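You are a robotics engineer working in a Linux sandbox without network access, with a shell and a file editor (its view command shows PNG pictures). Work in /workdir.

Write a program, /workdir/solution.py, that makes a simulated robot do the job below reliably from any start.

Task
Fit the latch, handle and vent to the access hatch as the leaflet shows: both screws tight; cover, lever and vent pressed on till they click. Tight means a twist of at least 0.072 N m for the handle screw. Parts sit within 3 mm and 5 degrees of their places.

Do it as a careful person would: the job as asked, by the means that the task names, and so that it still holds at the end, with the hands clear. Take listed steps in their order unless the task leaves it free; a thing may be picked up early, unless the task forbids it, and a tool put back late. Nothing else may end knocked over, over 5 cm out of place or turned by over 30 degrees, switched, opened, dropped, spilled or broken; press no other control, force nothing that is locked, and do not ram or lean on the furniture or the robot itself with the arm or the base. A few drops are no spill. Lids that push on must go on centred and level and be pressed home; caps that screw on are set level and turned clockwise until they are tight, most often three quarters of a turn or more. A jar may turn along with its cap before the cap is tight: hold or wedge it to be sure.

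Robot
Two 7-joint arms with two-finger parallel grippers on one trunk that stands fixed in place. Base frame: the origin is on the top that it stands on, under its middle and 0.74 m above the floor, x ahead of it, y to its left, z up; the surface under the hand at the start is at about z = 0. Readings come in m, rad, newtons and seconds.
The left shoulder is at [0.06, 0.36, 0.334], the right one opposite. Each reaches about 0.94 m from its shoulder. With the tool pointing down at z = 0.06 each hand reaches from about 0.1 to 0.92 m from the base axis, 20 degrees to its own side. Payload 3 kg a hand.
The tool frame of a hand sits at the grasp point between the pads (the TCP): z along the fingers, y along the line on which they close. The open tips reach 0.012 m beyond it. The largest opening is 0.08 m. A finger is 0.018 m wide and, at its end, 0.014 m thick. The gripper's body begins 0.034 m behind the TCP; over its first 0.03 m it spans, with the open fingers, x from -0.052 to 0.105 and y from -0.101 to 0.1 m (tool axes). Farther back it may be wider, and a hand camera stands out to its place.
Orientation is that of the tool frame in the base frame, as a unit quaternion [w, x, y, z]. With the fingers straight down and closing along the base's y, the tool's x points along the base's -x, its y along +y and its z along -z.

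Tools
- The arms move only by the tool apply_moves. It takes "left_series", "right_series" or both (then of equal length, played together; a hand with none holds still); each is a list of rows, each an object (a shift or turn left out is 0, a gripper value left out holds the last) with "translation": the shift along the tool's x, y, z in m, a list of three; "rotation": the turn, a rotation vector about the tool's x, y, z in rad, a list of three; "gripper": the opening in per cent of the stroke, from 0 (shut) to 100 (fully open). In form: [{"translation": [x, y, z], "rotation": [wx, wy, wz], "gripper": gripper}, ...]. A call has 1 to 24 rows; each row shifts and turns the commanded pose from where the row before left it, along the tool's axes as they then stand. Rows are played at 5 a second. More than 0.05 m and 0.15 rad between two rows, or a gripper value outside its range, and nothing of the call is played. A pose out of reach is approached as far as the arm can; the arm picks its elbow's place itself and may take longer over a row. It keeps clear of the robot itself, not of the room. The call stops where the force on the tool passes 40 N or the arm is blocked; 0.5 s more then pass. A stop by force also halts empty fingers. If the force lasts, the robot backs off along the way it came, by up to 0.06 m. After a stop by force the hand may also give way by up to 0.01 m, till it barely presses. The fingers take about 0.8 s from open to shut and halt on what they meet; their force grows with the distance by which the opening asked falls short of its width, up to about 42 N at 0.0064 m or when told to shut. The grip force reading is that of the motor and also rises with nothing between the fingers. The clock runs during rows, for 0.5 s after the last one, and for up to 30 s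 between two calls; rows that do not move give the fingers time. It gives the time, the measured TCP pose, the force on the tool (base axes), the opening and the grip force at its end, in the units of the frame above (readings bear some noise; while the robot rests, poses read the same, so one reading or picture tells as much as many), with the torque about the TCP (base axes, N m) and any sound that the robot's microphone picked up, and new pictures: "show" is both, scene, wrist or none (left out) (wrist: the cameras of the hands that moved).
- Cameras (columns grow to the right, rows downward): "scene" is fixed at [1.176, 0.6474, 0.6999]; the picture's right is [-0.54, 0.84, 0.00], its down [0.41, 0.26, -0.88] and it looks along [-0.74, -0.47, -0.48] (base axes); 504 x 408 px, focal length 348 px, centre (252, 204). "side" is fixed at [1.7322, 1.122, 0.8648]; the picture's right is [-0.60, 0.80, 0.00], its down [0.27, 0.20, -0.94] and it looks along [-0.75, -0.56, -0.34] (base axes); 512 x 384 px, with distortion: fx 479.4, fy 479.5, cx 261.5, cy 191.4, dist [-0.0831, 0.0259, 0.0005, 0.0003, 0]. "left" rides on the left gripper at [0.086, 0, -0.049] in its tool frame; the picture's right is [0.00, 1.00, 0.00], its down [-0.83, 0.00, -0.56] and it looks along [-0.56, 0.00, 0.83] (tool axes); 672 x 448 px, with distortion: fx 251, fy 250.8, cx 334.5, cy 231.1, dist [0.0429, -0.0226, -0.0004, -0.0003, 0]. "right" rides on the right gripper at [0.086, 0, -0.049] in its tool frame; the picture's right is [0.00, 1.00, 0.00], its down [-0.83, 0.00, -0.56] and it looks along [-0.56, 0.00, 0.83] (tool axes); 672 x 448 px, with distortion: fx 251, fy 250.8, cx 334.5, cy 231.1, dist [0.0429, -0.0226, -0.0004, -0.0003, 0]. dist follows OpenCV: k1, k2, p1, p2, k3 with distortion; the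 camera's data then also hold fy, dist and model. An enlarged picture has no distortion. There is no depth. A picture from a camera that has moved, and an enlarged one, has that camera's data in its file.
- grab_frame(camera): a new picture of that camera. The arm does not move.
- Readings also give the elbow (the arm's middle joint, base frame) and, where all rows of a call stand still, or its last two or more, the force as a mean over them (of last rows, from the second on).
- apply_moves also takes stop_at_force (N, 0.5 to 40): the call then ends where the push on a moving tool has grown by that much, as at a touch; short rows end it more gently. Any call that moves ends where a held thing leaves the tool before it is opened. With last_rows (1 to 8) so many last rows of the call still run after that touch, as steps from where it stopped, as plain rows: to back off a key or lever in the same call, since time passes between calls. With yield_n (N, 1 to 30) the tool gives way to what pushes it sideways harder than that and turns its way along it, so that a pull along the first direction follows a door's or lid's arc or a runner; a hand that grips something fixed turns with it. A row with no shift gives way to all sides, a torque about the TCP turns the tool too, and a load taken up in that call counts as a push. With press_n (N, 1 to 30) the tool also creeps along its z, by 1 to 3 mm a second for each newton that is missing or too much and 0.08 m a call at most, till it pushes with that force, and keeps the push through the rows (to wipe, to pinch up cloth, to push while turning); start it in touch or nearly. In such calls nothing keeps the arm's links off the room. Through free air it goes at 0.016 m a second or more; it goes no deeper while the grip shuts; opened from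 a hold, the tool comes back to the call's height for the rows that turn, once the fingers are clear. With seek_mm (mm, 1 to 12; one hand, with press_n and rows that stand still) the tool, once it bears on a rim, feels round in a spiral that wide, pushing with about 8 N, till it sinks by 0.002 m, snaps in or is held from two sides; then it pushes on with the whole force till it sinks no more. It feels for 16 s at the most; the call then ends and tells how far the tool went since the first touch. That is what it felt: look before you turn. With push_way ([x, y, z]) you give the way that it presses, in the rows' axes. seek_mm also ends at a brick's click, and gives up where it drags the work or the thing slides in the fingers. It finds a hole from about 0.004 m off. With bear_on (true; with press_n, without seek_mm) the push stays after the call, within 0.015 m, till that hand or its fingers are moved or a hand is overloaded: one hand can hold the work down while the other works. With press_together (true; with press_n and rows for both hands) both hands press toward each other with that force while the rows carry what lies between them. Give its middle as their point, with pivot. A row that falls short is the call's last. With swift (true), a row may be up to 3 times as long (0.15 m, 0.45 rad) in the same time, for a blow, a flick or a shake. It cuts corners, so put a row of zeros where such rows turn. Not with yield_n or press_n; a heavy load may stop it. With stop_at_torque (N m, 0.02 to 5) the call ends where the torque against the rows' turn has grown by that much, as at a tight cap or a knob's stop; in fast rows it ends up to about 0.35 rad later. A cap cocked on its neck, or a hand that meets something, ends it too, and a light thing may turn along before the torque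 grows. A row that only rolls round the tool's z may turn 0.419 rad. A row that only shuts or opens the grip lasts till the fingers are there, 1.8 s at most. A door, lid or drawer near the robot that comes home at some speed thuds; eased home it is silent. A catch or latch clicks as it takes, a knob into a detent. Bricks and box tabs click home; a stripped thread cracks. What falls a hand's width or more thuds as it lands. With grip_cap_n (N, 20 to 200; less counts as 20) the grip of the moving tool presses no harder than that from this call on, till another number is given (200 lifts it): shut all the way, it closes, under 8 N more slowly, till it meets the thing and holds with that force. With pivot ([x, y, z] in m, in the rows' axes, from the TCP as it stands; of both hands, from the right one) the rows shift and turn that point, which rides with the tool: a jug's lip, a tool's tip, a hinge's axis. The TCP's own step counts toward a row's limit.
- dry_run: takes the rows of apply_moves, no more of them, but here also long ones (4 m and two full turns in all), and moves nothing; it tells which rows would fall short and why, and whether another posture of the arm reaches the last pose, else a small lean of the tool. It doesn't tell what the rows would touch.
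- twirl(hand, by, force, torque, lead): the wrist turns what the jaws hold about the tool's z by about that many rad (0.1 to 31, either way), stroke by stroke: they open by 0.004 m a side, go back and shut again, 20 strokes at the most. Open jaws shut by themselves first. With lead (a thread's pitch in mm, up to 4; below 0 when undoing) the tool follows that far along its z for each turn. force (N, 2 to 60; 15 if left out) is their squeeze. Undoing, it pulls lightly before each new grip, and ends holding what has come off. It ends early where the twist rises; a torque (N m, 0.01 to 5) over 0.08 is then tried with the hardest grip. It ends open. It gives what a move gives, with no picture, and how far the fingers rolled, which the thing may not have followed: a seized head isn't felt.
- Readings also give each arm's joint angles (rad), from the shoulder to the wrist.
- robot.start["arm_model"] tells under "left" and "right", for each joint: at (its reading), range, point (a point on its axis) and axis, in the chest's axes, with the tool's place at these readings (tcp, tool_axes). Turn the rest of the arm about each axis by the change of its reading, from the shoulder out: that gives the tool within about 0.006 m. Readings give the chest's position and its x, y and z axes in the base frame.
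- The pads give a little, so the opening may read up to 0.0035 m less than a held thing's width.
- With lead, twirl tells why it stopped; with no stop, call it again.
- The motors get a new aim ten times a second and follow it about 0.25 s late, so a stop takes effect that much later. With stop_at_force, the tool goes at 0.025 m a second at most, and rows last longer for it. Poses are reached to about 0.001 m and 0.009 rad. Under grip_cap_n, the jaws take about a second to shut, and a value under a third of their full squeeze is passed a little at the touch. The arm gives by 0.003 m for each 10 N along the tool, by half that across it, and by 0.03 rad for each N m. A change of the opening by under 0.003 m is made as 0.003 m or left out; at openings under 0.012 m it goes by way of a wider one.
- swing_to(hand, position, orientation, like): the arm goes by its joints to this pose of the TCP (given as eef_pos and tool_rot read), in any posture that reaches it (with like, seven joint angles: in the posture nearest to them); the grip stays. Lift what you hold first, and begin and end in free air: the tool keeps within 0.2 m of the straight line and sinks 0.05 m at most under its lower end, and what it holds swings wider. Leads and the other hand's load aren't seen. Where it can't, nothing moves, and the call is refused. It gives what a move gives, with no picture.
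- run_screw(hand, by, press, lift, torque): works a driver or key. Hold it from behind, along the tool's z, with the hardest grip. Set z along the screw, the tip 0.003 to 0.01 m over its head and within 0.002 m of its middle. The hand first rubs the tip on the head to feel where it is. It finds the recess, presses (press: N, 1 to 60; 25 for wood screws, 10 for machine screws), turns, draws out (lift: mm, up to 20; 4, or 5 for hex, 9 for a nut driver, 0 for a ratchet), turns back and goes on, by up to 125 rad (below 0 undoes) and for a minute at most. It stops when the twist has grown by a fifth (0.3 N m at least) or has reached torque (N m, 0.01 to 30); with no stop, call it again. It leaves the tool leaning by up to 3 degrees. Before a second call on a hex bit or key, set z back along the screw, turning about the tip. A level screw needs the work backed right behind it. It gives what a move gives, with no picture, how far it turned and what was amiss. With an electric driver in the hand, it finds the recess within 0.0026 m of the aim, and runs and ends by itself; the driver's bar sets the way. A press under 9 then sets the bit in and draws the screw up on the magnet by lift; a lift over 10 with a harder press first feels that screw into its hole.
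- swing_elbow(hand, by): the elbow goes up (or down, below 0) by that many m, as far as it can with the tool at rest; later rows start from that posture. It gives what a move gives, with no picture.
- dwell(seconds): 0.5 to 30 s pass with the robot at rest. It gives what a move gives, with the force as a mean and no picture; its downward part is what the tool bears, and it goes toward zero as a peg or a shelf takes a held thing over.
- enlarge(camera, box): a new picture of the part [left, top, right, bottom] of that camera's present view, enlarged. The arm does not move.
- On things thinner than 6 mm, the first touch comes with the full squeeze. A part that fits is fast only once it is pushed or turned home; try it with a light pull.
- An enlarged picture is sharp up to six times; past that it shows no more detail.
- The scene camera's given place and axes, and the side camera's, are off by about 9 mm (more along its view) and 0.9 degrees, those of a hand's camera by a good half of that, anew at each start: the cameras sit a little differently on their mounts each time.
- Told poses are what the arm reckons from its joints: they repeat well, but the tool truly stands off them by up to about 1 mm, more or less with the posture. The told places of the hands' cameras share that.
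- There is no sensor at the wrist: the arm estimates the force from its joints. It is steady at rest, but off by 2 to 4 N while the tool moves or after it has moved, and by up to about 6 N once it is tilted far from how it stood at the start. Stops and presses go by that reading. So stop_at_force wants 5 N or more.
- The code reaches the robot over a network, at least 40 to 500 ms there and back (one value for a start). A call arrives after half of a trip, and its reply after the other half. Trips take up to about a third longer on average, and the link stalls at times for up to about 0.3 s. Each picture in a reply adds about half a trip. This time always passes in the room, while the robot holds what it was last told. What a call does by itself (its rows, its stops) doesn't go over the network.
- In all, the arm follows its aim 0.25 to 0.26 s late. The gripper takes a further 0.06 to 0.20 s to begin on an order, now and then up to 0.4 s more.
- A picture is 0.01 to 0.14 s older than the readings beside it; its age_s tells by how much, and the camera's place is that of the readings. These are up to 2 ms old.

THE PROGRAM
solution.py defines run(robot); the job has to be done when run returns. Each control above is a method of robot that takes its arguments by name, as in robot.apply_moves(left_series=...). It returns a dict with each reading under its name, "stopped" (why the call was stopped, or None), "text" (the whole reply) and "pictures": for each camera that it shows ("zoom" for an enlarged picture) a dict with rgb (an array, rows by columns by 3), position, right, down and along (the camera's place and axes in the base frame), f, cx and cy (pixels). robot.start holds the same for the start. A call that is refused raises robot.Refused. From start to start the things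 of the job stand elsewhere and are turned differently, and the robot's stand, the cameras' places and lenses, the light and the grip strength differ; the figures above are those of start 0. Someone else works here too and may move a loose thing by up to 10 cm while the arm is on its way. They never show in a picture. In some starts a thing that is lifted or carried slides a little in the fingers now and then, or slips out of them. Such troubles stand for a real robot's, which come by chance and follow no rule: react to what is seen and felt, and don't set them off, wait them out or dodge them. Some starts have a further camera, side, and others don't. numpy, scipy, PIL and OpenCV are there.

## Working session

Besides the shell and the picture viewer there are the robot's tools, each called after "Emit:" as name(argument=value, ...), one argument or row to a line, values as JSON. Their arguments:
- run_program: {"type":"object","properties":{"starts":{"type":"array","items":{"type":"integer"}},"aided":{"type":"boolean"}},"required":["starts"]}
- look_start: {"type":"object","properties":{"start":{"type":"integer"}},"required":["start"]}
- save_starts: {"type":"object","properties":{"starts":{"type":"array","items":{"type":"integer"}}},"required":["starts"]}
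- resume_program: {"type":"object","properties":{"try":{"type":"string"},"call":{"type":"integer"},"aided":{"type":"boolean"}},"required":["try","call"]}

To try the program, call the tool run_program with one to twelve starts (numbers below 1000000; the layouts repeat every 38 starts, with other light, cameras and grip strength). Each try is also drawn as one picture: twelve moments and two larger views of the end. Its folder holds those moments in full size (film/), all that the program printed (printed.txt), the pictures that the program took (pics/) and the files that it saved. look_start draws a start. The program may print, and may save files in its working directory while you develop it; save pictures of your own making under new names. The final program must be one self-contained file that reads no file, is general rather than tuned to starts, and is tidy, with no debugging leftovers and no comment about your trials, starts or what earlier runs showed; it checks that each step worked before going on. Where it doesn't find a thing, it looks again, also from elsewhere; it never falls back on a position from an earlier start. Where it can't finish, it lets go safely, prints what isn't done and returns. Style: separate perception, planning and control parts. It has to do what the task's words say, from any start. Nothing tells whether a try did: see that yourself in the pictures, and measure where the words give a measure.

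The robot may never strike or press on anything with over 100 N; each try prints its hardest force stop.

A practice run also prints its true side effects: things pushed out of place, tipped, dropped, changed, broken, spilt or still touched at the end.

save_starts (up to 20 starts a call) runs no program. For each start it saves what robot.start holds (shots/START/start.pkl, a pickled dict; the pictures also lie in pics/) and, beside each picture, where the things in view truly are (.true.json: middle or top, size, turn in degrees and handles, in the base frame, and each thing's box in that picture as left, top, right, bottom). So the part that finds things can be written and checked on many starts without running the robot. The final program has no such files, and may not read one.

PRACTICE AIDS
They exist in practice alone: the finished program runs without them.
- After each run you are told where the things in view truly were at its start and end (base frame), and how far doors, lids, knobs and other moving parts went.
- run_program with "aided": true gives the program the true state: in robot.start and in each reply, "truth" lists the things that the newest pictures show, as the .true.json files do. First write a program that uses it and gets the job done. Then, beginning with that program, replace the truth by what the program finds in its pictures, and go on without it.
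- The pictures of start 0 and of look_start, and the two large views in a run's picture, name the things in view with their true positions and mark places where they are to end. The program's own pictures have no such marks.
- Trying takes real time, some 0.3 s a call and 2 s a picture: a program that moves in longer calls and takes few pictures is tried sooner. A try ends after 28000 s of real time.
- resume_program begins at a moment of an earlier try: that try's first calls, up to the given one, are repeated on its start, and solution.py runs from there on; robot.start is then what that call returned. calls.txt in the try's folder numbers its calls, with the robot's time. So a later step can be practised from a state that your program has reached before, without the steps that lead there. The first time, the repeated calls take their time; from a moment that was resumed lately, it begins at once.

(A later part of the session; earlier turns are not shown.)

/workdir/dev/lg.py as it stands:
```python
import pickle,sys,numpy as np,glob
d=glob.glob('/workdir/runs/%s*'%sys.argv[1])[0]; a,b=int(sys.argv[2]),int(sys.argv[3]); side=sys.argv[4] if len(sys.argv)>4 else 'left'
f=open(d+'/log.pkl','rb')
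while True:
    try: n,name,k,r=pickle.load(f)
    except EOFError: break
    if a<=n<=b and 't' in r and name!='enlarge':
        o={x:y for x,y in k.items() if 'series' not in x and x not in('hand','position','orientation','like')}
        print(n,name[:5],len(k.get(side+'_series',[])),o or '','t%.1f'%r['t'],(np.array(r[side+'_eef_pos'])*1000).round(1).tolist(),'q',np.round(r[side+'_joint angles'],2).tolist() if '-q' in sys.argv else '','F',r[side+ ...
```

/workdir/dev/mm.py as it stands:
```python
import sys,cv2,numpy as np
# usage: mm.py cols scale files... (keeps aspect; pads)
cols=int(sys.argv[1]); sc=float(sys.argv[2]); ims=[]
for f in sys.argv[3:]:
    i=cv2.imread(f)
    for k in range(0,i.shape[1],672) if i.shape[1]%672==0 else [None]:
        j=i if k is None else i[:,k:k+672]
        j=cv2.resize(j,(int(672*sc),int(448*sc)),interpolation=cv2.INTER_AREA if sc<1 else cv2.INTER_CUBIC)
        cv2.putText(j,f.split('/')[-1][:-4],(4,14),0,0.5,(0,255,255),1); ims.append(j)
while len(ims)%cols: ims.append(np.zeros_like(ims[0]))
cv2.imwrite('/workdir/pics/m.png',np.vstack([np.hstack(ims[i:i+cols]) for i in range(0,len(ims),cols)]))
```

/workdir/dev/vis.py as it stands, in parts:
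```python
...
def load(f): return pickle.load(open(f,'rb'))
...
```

Emit:
run_program(
  starts=[105,88,77,85],
)

```text
start 105: the program ran to its end; ended at 1132 s after 619 calls; force stops 0; side effects: none; picture: runs/027_start105/film.png
truly, at the start (base frame, m): access hatch middle [0.528, 0.11, 0.029], turned 180.0 degrees; tubular latch middle [0.472, 0.315, 0.009], turned 103.0 degrees; square spindle middle [0.261, 0.212, 0.04], turned 180.0 degrees; spring cassette middle [0.698, 0.283, 0.005], turned -22.0 degrees; inner rose plate middle [0.703, 0.212, 0.005], turned 118.0 degrees; handle screw middle [0.638, 0.339, 0.003], turned 64.0 degrees; handle screw middle [0.45, 0.228, 0.003], turned 3.0 degrees; rose cover middle [0.769, 0.299, 0.008], turned -81.0 degrees; lever handle middle [0.345, 0.321, 0.001], turned 161.0 degrees; round vent middle [0.809, 0.113, 0.011], turned 72.0 degrees; access hatch leaflet middle [0.528, -0.114, 0.203], turned 180.0 degrees; electric cross screwdriver middle [0.293, 0.091, 0.159], turned 180.0 degrees; trim sleeve middle [0.93, 0.07, 0.021], turned 180.0 degrees; way bar (green end pushed in: it drives in; red: o middle [0.293, 0.096, 0.108], slid to 0.005 (shut -0.005, open 0.005); heating manifold leaflet middle [0.522, -0.331, 0.203], turned 0.0 degrees; flow knob middle [0.93, 0.16, 0.013], turned 180.0 degrees
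truly, at the end (base frame, m): access hatch middle [0.63, 0.109, 0.029], turned -180.0 degrees; tubular latch middle [0.567, 0.178, 0.031], turned -179.0 degrees; square spindle middle [0.568, 0.152, 0.054], turned -174.0 degrees; spring cassette middle [0.568, 0.152, 0.045], turned -50.0 degrees; inner rose plate middle [0.558, 0.302, 0.005], turned 180.0 degrees; rose cover middle [0.769, 0.299, 0.008], turned -81.0 degrees; lever handle middle [0.345, 0.321, 0.001], turned 161.0 degrees; round vent middle [0.809, 0.113, 0.011], turned 72.0 degrees; flow knob middle [0.93, 0.16, 0.013], turned 180.0 degrees; knob insert middle [0.93, 0.24, 0.008], turned 180.0 degrees; trim sleeve middle [0.93, 0.07, 0.021], turned 180.0 degrees; retaining nut middle [1.005, 0.125, 0.007], turned 180.0 degrees; diverter cartridge middle [1.005, 0.051, 0.034], turned 180.0 degrees; inlet cap middle [1.065, 0.285, 0.01], turned 180.0 degrees; inlet cap middle [1.125, 0.285, 0.01], turned 180.0 degrees; face plate middle [1.19, 0.2, 0.005], turned 180.0 degrees
truly, parts that move: way bar (green end pushed in: it drives in; red: o slides from -5 (shut) to 5 (open) mm: 5 at the start, 5 to 5 on the way, 5 at the end; electric cross screwdriver shaft turns from 0 (shut) to 360 (open) degrees: -0 at the start, -0 to -0 on the way, -0 at the end
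T fit the cassette: the cassette is 0.1 mm beside its seat and 5.8 mm out of it.
T fit the cassette: the cassette was not found.
T fit the cassette: the cassette was not found.
T fit the cassette: the cassette was not found.
T fit the cassette: the cassette was not found.
T fit the cassette: the cassette was not found.
GAVE UP fit the cassette
END real 1209 calls 616 t 1131.4

start 88: the program ran to its end; ended at 593 s after 385 calls; force stops 0; side effects: none; picture: runs/027_start88/film.png
truly, at the start (base frame, m): access hatch middle [0.517, 0.104, 0.029], turned 177.0 degrees; tubular latch middle [0.525, 0.288, 0.009], turned 40.0 degrees; spring cassette middle [0.81, 0.22, 0.005], turned -17.0 degrees; inner rose plate middle [0.737, 0.135, 0.005], turned 3.0 degrees; handle screw middle [0.439, 0.292, 0.003], turned 143.0 degrees; handle screw middle [0.449, 0.243, 0.003], turned 136.0 degrees; rose cover middle [0.661, 0.261, 0.008], turned -94.0 degrees; lever handle middle [0.334, 0.293, 0.034], turned -90.0 degrees; round vent middle [0.791, 0.283, 0.011], turned -180.0 degrees; access hatch leaflet middle [0.528, -0.114, 0.203], turned 180.0 degrees; electric cross screwdriver middle [0.293, 0.091, 0.159], turned 180.0 degrees; heating manifold leaflet middle [0.522, -0.331, 0.203], turned 0.0 degrees
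truly, at the end (base frame, m): access hatch middle [0.517, 0.104, 0.029], turned 177.0 degrees; tubular latch middle [0.458, 0.176, 0.031], turned 177.0 degrees; square spindle middle [0.456, 0.15, 0.054], turned 177.0 degrees; spring cassette middle [0.457, 0.15, 0.045], turned -20.0 degrees; inner rose plate middle [0.458, 0.15, 0.057], turned -3.0 degrees; handle screw middle [0.438, 0.151, 0.057], turned 11.0 degrees; handle screw middle [0.477, 0.149, 0.057], turned -38.0 degrees; rose cover middle [0.661, 0.261, 0.008], turned -94.0 degrees; lever handle middle [0.334, 0.293, 0.034], turned -90.0 degrees; round vent middle [0.791, 0.283, 0.011], turned -180.0 degrees; electric cross screwdriver middle [0.295, 0.088, 0.159], turned -131.0 degrees; way bar (green end pushed in: it drives in; red: o middle [0.291, 0.092, 0.109], slid to 0.005 (shut -0.005, open 0.005); electric cross screwdriver shaft middle [0.293, 0.09, 0.055], turned to -683.3 degrees (shut 0.0, open 360.0); access hatch leaflet middle [0.528, -0.114, 0.203], turned 180.0 degrees; heating manifold leaflet middle [0.522, -0.331, 0.203], turned 0.0 degrees
truly, parts that move: way bar (green end pushed in: it drives in; red: o slides from -5 (shut) to 5 (open) mm: 5 at the start, 5 to 5 on the way, 5 at the end; electric cross screwdriver shaft turns from 0 (shut) to 360 (open) degrees: -0 at the start, -683.3 to -0 on the way, -683.3 at the end
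T fit the latch: the latch has slid in the fingers.
T fit the rose plate: the rose plate has slid in the fingers.
T tighten the first screw: the driver is not in its holder.
T tighten the first screw: the driver is not in its holder.
T tighten the first screw: the driver is not where it was.
T tighten the first screw: the driver is not where it was.
T tighten the first screw: the driver is not where it was.
T tighten the first screw: the driver is not in its holder.
GAVE UP tighten the first screw
END real 707 calls 382 t 592.4

start 77: the program ran to its end; ended at 835 s after 490 calls; force stops 0; side effects: none; picture: runs/027_start77/film.png
truly, at the start (base frame, m): access hatch middle [0.509, 0.083, 0.029], turned 173.0 degrees; tubular latch middle [0.735, 0.059, 0.009], turned 43.0 degrees; spring cassette middle [0.514, 0.27, 0.005], turned -87.0 degrees; inner rose plate middle [0.725, 0.212, 0.005], turned 127.0 degrees; handle screw middle [0.446, 0.263, 0.003], turned -37.0 degrees; handle screw middle [0.486, 0.334, 0.003], turned 179.0 degrees; rose cover middle [0.683, 0.308, 0.008], turned -154.0 degrees; lever handle middle [0.309, 0.312, 0.021], turned 158.0 degrees; round vent middle [0.79, 0.322, 0.011], turned -47.0 degrees; access hatch leaflet middle [0.528, -0.114, 0.203], turned 180.0 degrees; electric cross screwdriver middle [0.293, 0.091, 0.159], turned 180.0 degrees; heating manifold leaflet middle [0.522, -0.331, 0.203], turned 0.0 degrees
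truly, at the end (base frame, m): access hatch middle [0.509, 0.083, 0.029], turned 173.0 degrees; tubular latch middle [0.456, 0.158, 0.031], turned 173.0 degrees; square spindle middle [0.452, 0.133, 0.054], turned 173.0 degrees; spring cassette middle [0.453, 0.133, 0.045], turned -113.0 degrees; inner rose plate middle [0.452, 0.133, 0.057], turned 173.0 degrees; rose cover middle [0.451, 0.134, 0.065], turned 173.0 degrees; lever handle middle [0.309, 0.312, 0.021], turned 158.0 degrees; round vent middle [0.79, 0.322, 0.011], turned -47.0 degrees; electric cross screwdriver middle [0.292, 0.092, 0.159], turned 180.0 degrees; access hatch leaflet middle [0.528, -0.114, 0.203], turned 180.0 degrees; heating manifold leaflet middle [0.522, -0.331, 0.203], turned 0.0 degrees
truly, parts that move: way bar (green end pushed in: it drives in; red: o slides from -5 (shut) to 5 (open) mm: 5 at the start, 5 to 5 on the way, 5 at the end; electric cross screwdriver shaft turns from 0 (shut) to 360 (open) degrees: -0 at the start, -5319.6 to -0 on the way, -5319.6 at the end
T put the driver back: the driver does not go into its holder.
T fit the rose cover: the rose cover is 0.5 mm beside its seat and 3.0 mm out of it.
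T fit the rose cover: the rose cover is 0.8 mm beside its seat and 3.2 mm out of it.
T fit the rose cover: the rose cover is 1.3 mm beside its seat and 3.0 mm out of it.
T fit the rose cover: the rose cover is 1.9 mm beside its seat and 3.0 mm out of it.
T fit the rose cover: the rose cover is 1.5 mm beside its seat and 2.9 mm out of it.
T fit the rose cover: the rose cover is 1.7 mm beside its seat and 2.8 mm out of it.
GAVE UP fit the rose cover
END real 1178 calls 487 t 834.9

start 85: the program ran to its end; ended at 1158 s after 569 calls; force stops 0; side effects: none; picture: runs/027_start85/film.png
truly, at the start (base frame, m): access hatch middle [0.558, 0.077, 0.029], turned 174.0 degrees; tubular latch middle [0.516, 0.277, 0.009], turned -85.0 degrees; square spindle middle [0.261, 0.212, 0.04], turned 180.0 degrees; spring cassette middle [0.612, 0.288, 0.005], turned -168.0 degrees; inner rose plate middle [0.739, 0.189, 0.005], turned -89.0 degrees; handle screw middle [0.4, 0.25, 0.003], turned 82.0 degrees; rose cover middle [0.782, 0.066, 0.008], turned 91.0 degrees; lever handle middle [0.334, 0.293, 0.034], turned -90.0 degrees; round vent middle [0.789, 0.29, 0.011], turned 48.0 degrees; access hatch leaflet middle [0.526, -0.111, 0.203], turned -180.0 degrees; electric cross screwdriver middle [0.293, 0.091, 0.159], turned 180.0 degrees; heating manifold leaflet middle [0.522, -0.331, 0.203], turned 0.0 degrees; trim sleeve middle [0.93, 0.07, 0.021], turned 180.0 degrees; flow knob middle [0.93, 0.16, 0.013], turned 180.0 degrees
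truly, at the end (base frame, m): access hatch middle [0.559, 0.077, 0.029], turned 174.0 degrees; tubular latch middle [0.503, 0.153, 0.031], turned 174.0 degrees; square spindle middle [0.501, 0.126, 0.054], turned 175.0 degrees; spring cassette middle [0.501, 0.126, 0.045], turned 175.0 degrees; inner rose plate middle [0.501, 0.125, 0.056], turned 175.0 degrees; rose cover middle [0.501, 0.125, 0.062], turned 84.0 degrees; lever handle middle [0.496, 0.072, 0.086], turned 175.0 degrees; round vent middle [0.789, 0.29, 0.011], turned 48.0 degrees; electric cross screwdriver middle [0.291, 0.091, 0.159], turned 180.0 degrees; access hatch leaflet middle [0.526, -0.111, 0.203], turned -180.0 degrees; heating manifold leaflet middle [0.522, -0.331, 0.203], turned 0.0 degrees
truly, parts that move: way bar (green end pushed in: it drives in; red: o slides from -5 (shut) to 5 (open) mm: 5 at the start, 5 to 5 on the way, 5 at the end; electric cross screwdriver shaft turns from 0 (shut) to 360 (open) degrees: -0 at the start, -4858.4 to -0 on the way, -4858.4 at the end
T fit the lever: the lever is not at its seat.
T fit the lever: the lever is not at its seat.
T fit the lever: the rose cover is not where it was.
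T fit the lever: the rose cover is not where it was.
T fit the lever: the rose cover is not where it was.
T fit the lever: the rose cover is not where it was.
GAVE UP fit the lever
END real 1420 calls 564 t 1157.7
```

```bash
cd /workdir; awk '/^STEP 7/,0' runs/027_start85/log.txt | cut -c1-420 | head -90
```

```text
STEP 7 tighten the first screw real 643
  #274 t546 79 take_driver driver s0.86 sh0.30 d [-0.8 0.4 1.7][-0.3 -0.4 -0.2]
  #274 t546 TAKE driver lean 0 open 61  tcp [0.0 0.0 195.0]
  #278 t552 80 glance driver s0.82 sh0.90 d [1.4 -0.3 -1.4][0.0 0.0 0.2]
  #283 t563 81 measure_load driver s0.88 sh0.82 d [-3.4 0.2 -0.2][-0.1 -1.4 0.1]
  #283 t563 gap 42.0
  #286 t569 82 measure_load driver s0.79 sh0.82 d [-0.4 0.2 0.4][-0.1 -0.2 -0.1]
  #287 t569 83 glance screw s0.84 sh0.66 d [-0.3 0.2 0.1][0.1 -0.5 -0.0]
  #289 t571 84 measure_load driver s0.78 sh0.82 d [0.0 0.0 0.0][0.0 0.0 -0.1]
  #290 t571 85 glance screw s0.88 sh0.47 d [0.1 0.1 0.0][0.1 -0.4 0.0]
  #292 t607 REPLY the twist has grown heard: click | turned: 0.0 z 258.5 F [-2.8 -0.2 -3.7]
 ck 8 call 293
STEP 8 tighten the second screw real 783
  #296 t613 86 measure_load driver s0.85 sh0.82 d [-1.6 -0.6 -0.0][0.2 -0.9 0.2]
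  #297 t613 87 glance screw s0.81 sh0.75 d [0.4 0.5 0.0][-0.2 -0.0 -0.0]
  #299 t616 88 measure_load driver s0.85 sh0.82 d [-0.0 0.1 0.0][-0.0 0.0 -0.1]
  #300 t616 89 glance screw s0.78 sh0.34 d [0.2 -0.1 0.0][-0.5 -0.3 -0.0]
  #302 t654 REPLY the twist has grown heard: click | turned: 0.0 z 258.7 F [-1.4 -0.7 -5.1]
 ck 9 call 303
STEP 9 put the driver back real 889
  #305 t658 90 measure_load driver s0.89 sh0.82 d [-2.3 0.0 -0.2][-0.0 -1.1 -0.0]
  #307 t664 LETGO driver lean 3 F [-0.6 0.2 0.9] at [-267.7 -14.9 7.0][-0.1 0.2 4.9]
 ck 10 call 309
STEP 10 fit the rose cover real 911
  #315 t680 91 confirm cover s0.94 sh1.00 d [-0.2 -0.4 0.1][0.0 0.1 -0.1]
  #315 t680 TAKE rose cover lean 0 open 67  tcp [0.0 0.0 14.6]
  #319 t687 92 glance cover s0.95 sh1.00 d [-0.3 0.0 0.2][0.0 0.0 0.1]
  #324 t699 93 measure_load cover s0.81 sh0.92 d [-0.3 0.0 -1.0][-0.1 0.2 0.5]
  #324 t699 gap 58.5
  #327 t704 94 measure_load cover s0.87 sh0.92 d [0.1 0.0 0.0][-0.1 -0.1 -0.3]
  #328 t704 95 refit_hatch plate s0.81 sh0.59 d [0.5 0.1 -0.0][-0.0 0.0 -0.2]
  #330 t707 96 measure_load cover s0.89 sh0.92 d [-0.0 0.0 0.0][-0.0 -0.1 -0.2]
  #331 t707 97 refit_hatch plate s0.80 sh0.49 d [-0.2 0.1 -0.0][-0.0 0.0 -0.1]
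  #333 t713 LETGO rose cover lean 0 F [-1.5 -0.9 0.4] at [-62.2 37.9 56.3][0.0 0.3 -0.0]
  #339 t725 REPLY  heard: snap z 81.1 F [-12.6 5.4 27.4]
  #344 t732 98 refit_hatch plate s0.00 sh0.00 d [-0.0 0.0 -0.0][-0.0 0.0 0.0]
  #344 t732 99 inspect cover s0.89 sh0.97 d [-0.3 -0.1 -0.7][0.5 0.4 -0.3]
 ck 11 call 344
STEP 11 fit the lever real 989
  #348 t742 100 confirm lever s0.63 sh1.00 d [0.9 -0.3 2.3][4.2 1.2 0.5]
  #348 t742 TAKE lever lean 23 open 26  tcp [39.8 0.0 41.1]
  #351 t752 101 glance lever s0.61 sh1.00 d [0.2 0.1 0.0][-0.0 -0.0 -0.2]
  #356 t763 102 measure_load lever s0.62 sh0.63 d [0.4 -0.1 0.4][0.2 0.0 0.3]
  #356 t763 103 measure_load lever s0.63 sh0.66 d [1.2 -0.5 0.9][1.4 2.6 0.2]
  #356 t763 gap 17.7
  #358 t766 104 measure_load lever s0.60 sh0.63 d [0.0 -0.1 -0.1][0.1 -0.1 0.2]
  #358 t766 105 measure_load lever s0.61 sh0.63 d [0.1 -0.1 -0.3][0.4 -0.3 0.0]
  #359 t766 106 refit_hatch cover s0.85 sh0.60 d [0.1 -0.8 -0.0][-0.0 -0.0 -0.1]
  #361 t770 107 measure_load lever s0.62 sh0.63 d [0.0 0.1 -0.1][-0.3 -0.1 -0.2]
  #361 t770 108 measure_load lever s0.63 sh0.63 d [0.0 0.1 -0.0][-0.3 -0.1 -0.2]
  #362 t770 109 refit_hatch cover s0.84 sh0.68 d [-0.4 0.3 -0.0][0.0 -0.0 -0.1]
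  #364 t775 LETGO lever lean 22 F [-2.5 -0.9 0.2] at [-61.8 38.4 75.0][-0.0 -0.3 -89.9]
  #375 t794 110 refit_hatch cover s0.81 sh0.76 d [0.4 0.4 -0.0][0.0 -0.0 0.1]
  #375 t794 111 inspect lever s0.32 sh1.00 d [-0.1 -2.3 -1.4][2.7 -1.0 2.4]
Trouble while trying to fit the lever: the lever is not at its seat.
  #377 t798 112 locate_hatch hatch s0.96 sh0.65 d [-0.1 0.2 0.0][0.0 0.0 -0.1]
  #381 t804 113 refit_hatch cover s0.83 sh0.73 d [-0.1 -0.2 -0.0][0.0 0.0 0.1]
  #381 t804 114 inspect lever s0.25 sh1.00 d [0.0 -2.4 -1.4][2.7 2.0 -0.9]
  #385 t810 115 confirm lever s0.58 sh1.00 d [-0.2 -3.1 -1.7][8.3 -0.1 0.5]
  #385 t810 TAKE lever lean 1 open 28  tcp [-0.4 0.0 21.0]
  #388 t816 116 glance lever s0.67 sh1.00 d [0.1 -0.1 0.2][-0.0 -0.0 -0.1]
  #393 t826 117 measure_load lever s0.94 sh0.31 d [1.0 -0.0 -1.2][0.7 -2.1 -0.4]
  #393 t826 gap 19.9
  #395 t828 118 measure_load lever s0.88 sh0.31 d [0.0 -0.0 -0.1][-0.1 -0.1 -0.3]
  #396 t828 119 refit_hatch cover s0.86 sh0.97 d [-0.1 -0.2 -0.0][0.0 -0.0 -0.1]
  #398 t830 120 measure_load lever s0.92 sh0.32 d [0.2 0.0 -0.4][0.1 0.8 -0.2]
  #399 t830 121 refit_hatch cover s0.86 sh0.90 d [-0.0 -0.1 -0.0][0.0 -0.0 0.0]
  #401 t835 LETGO lever lean 6 F [-0.4 0.4 0.1] at [-62.0 38.8 75.4][0.2 0.0 -89.9]
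  #412 t856 122 refit_hatch cover s0.72 sh0.80 d [-0.1 -0.4 -0.0][0.0 0.0 0.0]
  #412 t856 123 inspect lever s0.30 sh0.96 d [-0.1 -3.6 -2.9][1.8 -0.5 -0.1]
Trouble while trying to fit the lever: the lever is not at its seat.
  #414 t858 124 locate_hatch hatch s0.73 sh0.65 d [-0.7 -4.1 -0.0][-0.0 -0.0 -0.0]
  #438 t900 125 review lever s0.26 sh0.95 d [-0.3 -2.9 0.0][-0.2 -0.1 0.4]
  #438 t900 126 review vent s0.91 sh1.00 d [0.2 0.1 0.1][-0.1 -0.0 0.4]
  #442 t915 127 confirm lever s0.47 sh0.96 d [-3.3 -2.0 -4.2][10.6 -3.5 2.5]
  #454 t938 128 confirm lever s0.48 sh1.00 d [-1.0 -0.1 -0.5][0.6 3.4 0.4]
  #458 t945 129 confirm lever s0.45 sh1.00 d [0.4 -1.4 1.7][0.1 -0.1 -0.1]
  #462 t953 130 confirm lever s0.58 sh1.00 d [-1.6 0.2 1.3][2.3 8.2 0.1]
  #464 t959 131 locate_hatch hatch s0.67 sh0.66 d [-0.0 -4.0 -0.0][-0.0 -0.0 -0.1]
  #492 t1018 132 confirm lever s0.47 sh1.00 d [0.6 0.1 1.2][-1.1 -4.2 -0.7]
  #496 t1025 133 confirm lever s0.60 sh1.00 d [-0.2 -0.3 0.9][0.1 -0.1 -0.2]
  #500 t1033 134 confirm lever s0.55 sh0.99 d [-1.6 -0.1 5.0][9.4 2.3 -0.1]
  #500 t1033 TAKE lever lean 1 open 28  tcp [-0.4 0.0 21.0]
  #503 t1046 135 glance lever s0.66 sh0.99 d [0.1 -0.1 -0.1][-0.0 -0.0 -0.2]
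  #508 t1056 136 measure_load lever s0.93 sh0.31 d [0.5 -0.0 -2.0][1.0 -2.6 -0.6]
  #508 t1056 gap 19.9
  #510 t1058 137 measure_load lever s0.90 sh0.31 d [0.2 0.1 -0.2][-0.1 -0.3 -0.6]
  #511 t1058 138 refit_hatch cover s0.32 sh0.98 d [1.7 -0.3 -0.0][0.0 0.0 0.5]
Trouble while trying to fit the lever: the rose cover is not where it was.
  #513 t1062 139 locate_hatch hatch s0.49 sh0.68 d [0.4 -3.1 -0.0][-0.0 -0.0 0.2]
```

```bash
cd /workdir/dev; python3 lg.py 027_start85 363 372 left | cut -c1-250;  python3 lg.py 027_start85 400 409 left | cut -c1-250; python3 - <<'E'
import pickle
f=open('/workdir/runs/027_start85/log.pkl','rb')
while True:
    n,name,k,r=pickle.load(f)
    if name=='run_screw': print(k,r['text'],[x for x in r if not x.startswith(('left','right'))]); break
E
cd ../runs/027_start85/my; python3 /workdir/dev/mm.py 3 .7 111_* 115_* 123_* 
```

```text
363 apply 1  t772.5 [497.3, 84.2, 136.6] q  F [-0.5, -0.6, -0.6] gap 17.7 
364 apply 7 {'stop_at_force': 8} t774.7 [497.1, 84.9, 116.4] q  F [-2.5, -0.9, 0.2] gap 17.7 
365 apply 1  t776.1 [497.2, 84.7, 116.6] q  F [-2.5, -0.6, 1.3] gap 23.8 
366 apply 6  t778.2 [496.7, 83.9, 157.3] q  F [-1.2, -1.7, 0.8] gap 23.8 
367 apply 1  t779.7 [496.7, 83.9, 157.1] q  F [-1.2, -1.9, 0.6] gap 0.0 
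368 swing 0  t781.5 [500.8, 125.0, 167.4] q  F [-1.9, -1.2, 1.2] gap 0.0 
369 apply 2  t782.8 [500.7, 124.4, 142.0] q  F [-0.7, -0.1, 2.3] gap 0.0 
370 apply 19 {'stop_at_force': 30} t787.4 [501.7, 125.2, 126.1] q  F [-6.4, 4.8, 28.1] gap 0.0 
371 apply 3  t789.0 [499.5, 123.5, 156.0] q  F [-2.4, -0.2, 0.2] gap 0.0 
372 swing 0  t790.6 [461.8, 156.1, 182.1] q  F [-0.3, -1.9, 0.9] gap 0.0 
400 apply 1  t833.0 [500.7, 124.2, 114.5] q  F [-1.6, -0.1, -1.0] gap 19.9 
401 apply 7 {'stop_at_force': 8} t835.3 [501.0, 123.8, 95.0] q  F [-0.4, 0.4, 0.1] gap 19.9 
402 apply 1  t837.1 [500.9, 123.9, 95.0] q  F [-0.9, 0.2, 1.4] gap 26.0 
403 apply 8  t839.6 [500.5, 124.4, 155.1] q  F [0.0, 0.7, 0.4] gap 26.0 
404 apply 1  t840.9 [500.6, 124.4, 155.0] q  F [0.0, 0.8, 0.7] gap 0.0 
405 swing 0  t842.3 [500.8, 124.2, 166.8] q  F [-1.1, -0.5, 0.0] gap 0.0 
406 apply 2  t843.7 [500.9, 124.2, 142.0] q  F [0.5, 0.9, 1.4] gap 0.0 
407 apply 19 {'stop_at_force': 30} t848.4 [501.6, 124.7, 126.2] q  F [-6.1, 3.5, 26.9] gap 0.0 
408 apply 3  t850.0 [500.0, 124.9, 155.8] q  F [-0.9, -1.1, -0.1] gap 0.0 
409 swing 0  t851.5 [500.0, 135.7, 210.4] q  F [-0.9, -0.2, -0.7] gap 0.0 
{'hand': 'left', 'by': 120, 'press': 10, 'lift': 4, 'torque': 0.12} t: 607.4
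left_eef_pos: [0.4825, 0.1286, 0.2585]
left_tool_rot: [0.001, 0.963, 0.27, 0.006]
left_wrist_force: [-2.8, -0.2, -3.7]
left_ft_torque: [-0.05, -0.39, 0.07]
left_finger_gap: 0.042
left_grasp_force: 38.4
left_joint angles: [0.506, -0.105, -0.003, 2.4, -0.01, 0.836, -2.086]
left_elbow: [0.1031, 0.3371, 0.6569]
right_eef_pos: [0.3297, -0.4999, 0.5041]
right_tool_rot: [0.0, 0.248, 0.969, -0.001]
right_wrist_force: [-0.4, -0.4, -0.6]
right_ft_torque: [0.04, 0.13, -0.01]
right_finger_gap: 0.08
right_grasp_force: 0.1
right_joint angles: [-0.527, -0.785, 0.031, 2.323, 0.021, 1.604, -0.003]
right_elbow: [-0.0811, -0.2751, 0.6161]
chest position: [-0.0002, 0.0001, 0.3341]
chest axes: [[1.0, 0.0, -0.0001], [0.0, 1.0, 0.0], [0.0001, 0.0, 1.0]]
heard: click
turned: 0.0
stopped: the twist has grown ['stopped', 'text', 't', 'chest position', 'chest axes', 'heard', 'turned']
```

View /workdir/pics/m.png

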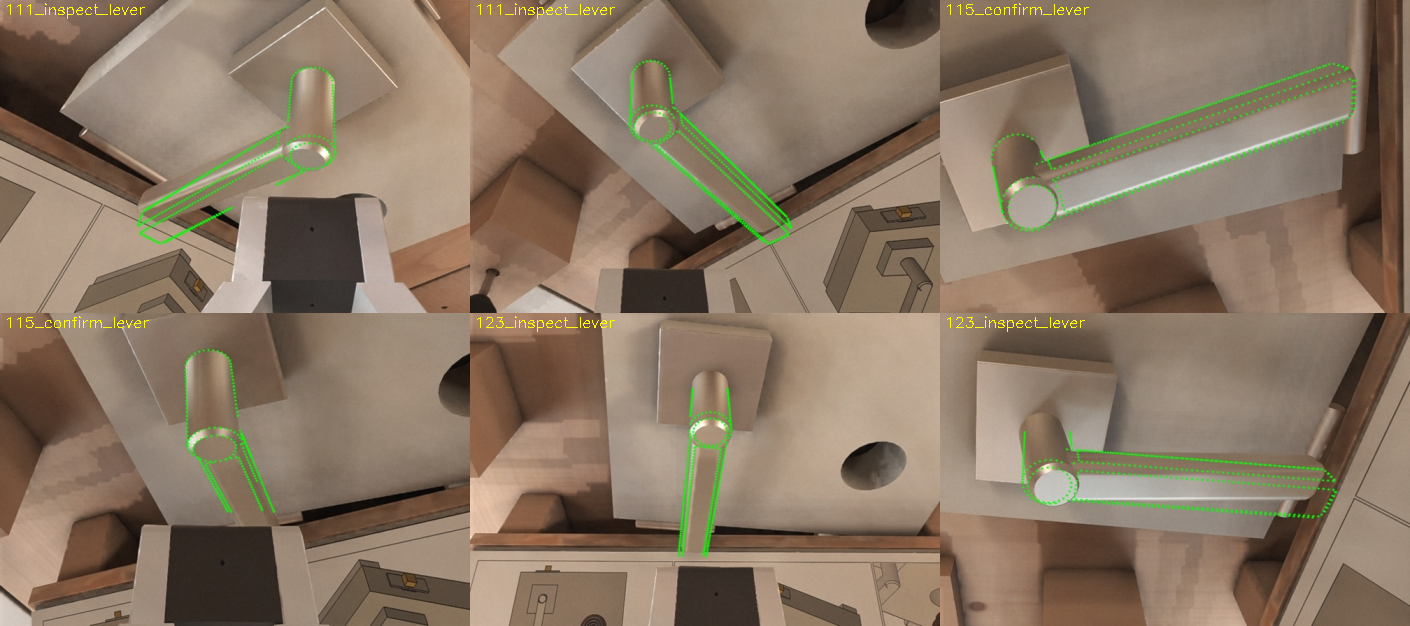

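```bash
cd /workdir/runs/027_start85/my; python3 /workdir/dev/mm.py 3 .7 112_* 124_* 131_*; cd /workdir; awk '/^STEP 7/,0' runs/027_start77/log.txt | cut -c1-200 | head -52
```

```text
STEP 7 tighten the first screw real 551
  #285 t463 81 take_driver driver s0.87 sh0.27 d [1.2 0.3 1.7][0.1 0.5 -0.1]
  #285 t463 TAKE driver lean 0 open 61  tcp [0.0 0.0 195.0]
  #289 t467 82 glance driver s0.78 sh0.89 d [-1.4 0.9 -1.4][-0.0 -0.0 0.4]
  #294 t477 83 measure_load driver s0.89 sh0.88 d [-3.7 -1.6 0.7][0.8 -1.5 -0.1]
  #294 t477 gap 42.1
  #297 t480 84 measure_load driver s0.84 sh0.88 d [-0.1 -0.2 0.1][0.1 -0.1 0.3]
  #298 t480 85 glance screw s0.79 sh0.52 d [-0.6 0.4 0.1][-0.2 0.5 0.0]
  #300 t481 86 measure_load driver s0.86 sh0.88 d [-0.1 0.1 0.1][-0.1 -0.1 0.0]
  #301 t481 87 glance screw s0.80 sh0.34 d [0.3 -0.1 0.0][0.1 -0.3 -0.0]
  #303 t554 REPLY the bit has found no recess turned: 0.0 z 252.9 F [0.5 0.2 -5.1]
 ck 8 call 304
STEP 8 tighten the second screw real 804
  #307 t558 88 measure_load driver s0.82 sh0.88 d [1.5 1.8 -0.1][-0.9 0.7 -0.2]
  #308 t558 89 glance screw s0.69 sh0.50 d [-0.5 0.0 0.0][-0.8 0.4 0.0]
  #310 t559 90 measure_load driver s0.84 sh0.88 d [0.1 0.1 -0.0][-0.1 0.0 -0.2]
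  #311 t559 91 glance screw s0.76 sh0.22 d [0.6 0.6 0.1][0.4 -0.0 -0.0]
  #313 t586 REPLY it turns freely and follows no thread turned: 0.0 z 258.5 F [-0.1 0.0 -3.5]
 ck 9 call 314
STEP 9 put the driver back real 881
  #316 t589 92 measure_load driver s0.89 sh0.88 d [0.3 0.1 -0.0][-0.1 0.1 -0.1]
  #318 t591 REPLY row 4 (left hand): touch as was asked; the commanded pose no  z 265.7 F [-0.9 0.6 -1.9]
  #320 t593 REPLY row 3 (left hand): touch as was asked; the commanded pose no  z 266.1 F [-0.7 0.0 -3.4]
Trouble while trying to put the driver back: the driver does not go into its holder.
  #323 t596 93 locate_hatch hatch s0.92 sh0.50 d [-1.0 0.5 0.0][0.0 0.0 -0.1]
  #325 t598 94 measure_load driver s0.90 sh0.88 d [-0.0 -0.1 -0.0][0.0 -0.0 -0.0]
  #327 t601 REPLY row 4 (left hand): touch as was asked; the commanded pose no  z 265.7 F [-1.4 0.5 -4.1]
  #329 t605 LETGO driver lean 0 F [-0.4 0.2 -1.7] at [-213.3 -24.1 7.0][0.1 -0.3 7.2]
 ck 10 call 331
STEP 10 fit the rose cover real 918
  #335 t614 95 confirm cover s0.91 sh1.00 d [-0.1 0.1 0.1][0.2 0.1 0.0]
  #335 t614 TAKE rose cover lean 7 open 67  tcp [0.0 0.9 14.5]
  #338 t618 96 glance cover s0.94 sh1.00 d [-0.1 0.0 0.5][-0.0 -0.0 -0.1]
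  #343 t628 97 measure_load cover s0.86 sh0.90 d [0.1 -0.2 1.0][0.1 0.3 0.1]
  #343 t628 gap 58.4
  #345 t630 98 measure_load cover s0.81 sh0.90 d [0.0 0.1 -0.1][-0.2 0.2 -0.2]
  #346 t630 99 refit_hatch plate s0.62 sh0.53 d [0.9 -0.8 -0.0][0.0 0.0 -0.1]
  #348 t632 100 measure_load cover s0.82 sh0.90 d [0.0 0.0 -0.0][-0.1 0.0 0.0]
  #349 t632 101 refit_hatch plate s0.69 sh0.37 d [0.2 -0.1 -0.0][0.0 0.0 -0.2]
  #351 t636 REPLY row 13 (left hand): touch as was asked; the commanded pose n  z 73.7 F [-0.6 0.3 0.7]
  #353 t638 REPLY row 2 (left hand): touch as was asked; the commanded pose no  z 73.9 F [-0.1 -0.4 -0.1]
  #353 t638 LETGO rose cover lean 7 F [-0.1 -0.4 -0.1] at [-62.1 38.7 58.6][-0.1 -0.1 0.1]
  #360 t652 REPLY row 16 (left hand): touch as was asked; the commanded pose n  z 85.2 F [-0.1 -0.1 1.8]
  #365 t658 102 refit_hatch plate s0.00 sh0.00 d [-0.0 0.0 0.0][0.0 -0.0 0.0]
  #365 t658 103 inspect cover s0.87 sh0.97 d [-0.5 0.0 3.0][0.2 0.2 0.1]
Trouble while trying to fit the rose cover: the rose cover is 0.5 mm beside its seat and 3.0 mm out of it.
  #367 t660 104 locate_hatch hatch s0.92 sh0.70 d [-0.1 0.5 0.0][0.0 0.0 0.3]
  #371 t665 105 refit_hatch plate s0.00 sh0.00 d [-0.0 0.0 0.0][0.0 -0.0 0.0]
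  #371 t665 106 inspect cover s0.89 sh0.97 d [-0.6 -0.3 3.1][0.1 0.8 -0.2]
  #374 t672 REPLY row 17 (left hand): touch as was asked; the commanded pose n  z 85.1 F [-0.6 -0.3 2.8]
  #379 t677 107 refit_hatch plate s0.00 sh0.00 d [-0.0 0.0 0.0][0.0 -0.0 0.0]
  #379 t677 108 inspect cover s0.88 sh0.97 d [-0.8 0.1 3.2][-0.1 0.8 -0.3]
```

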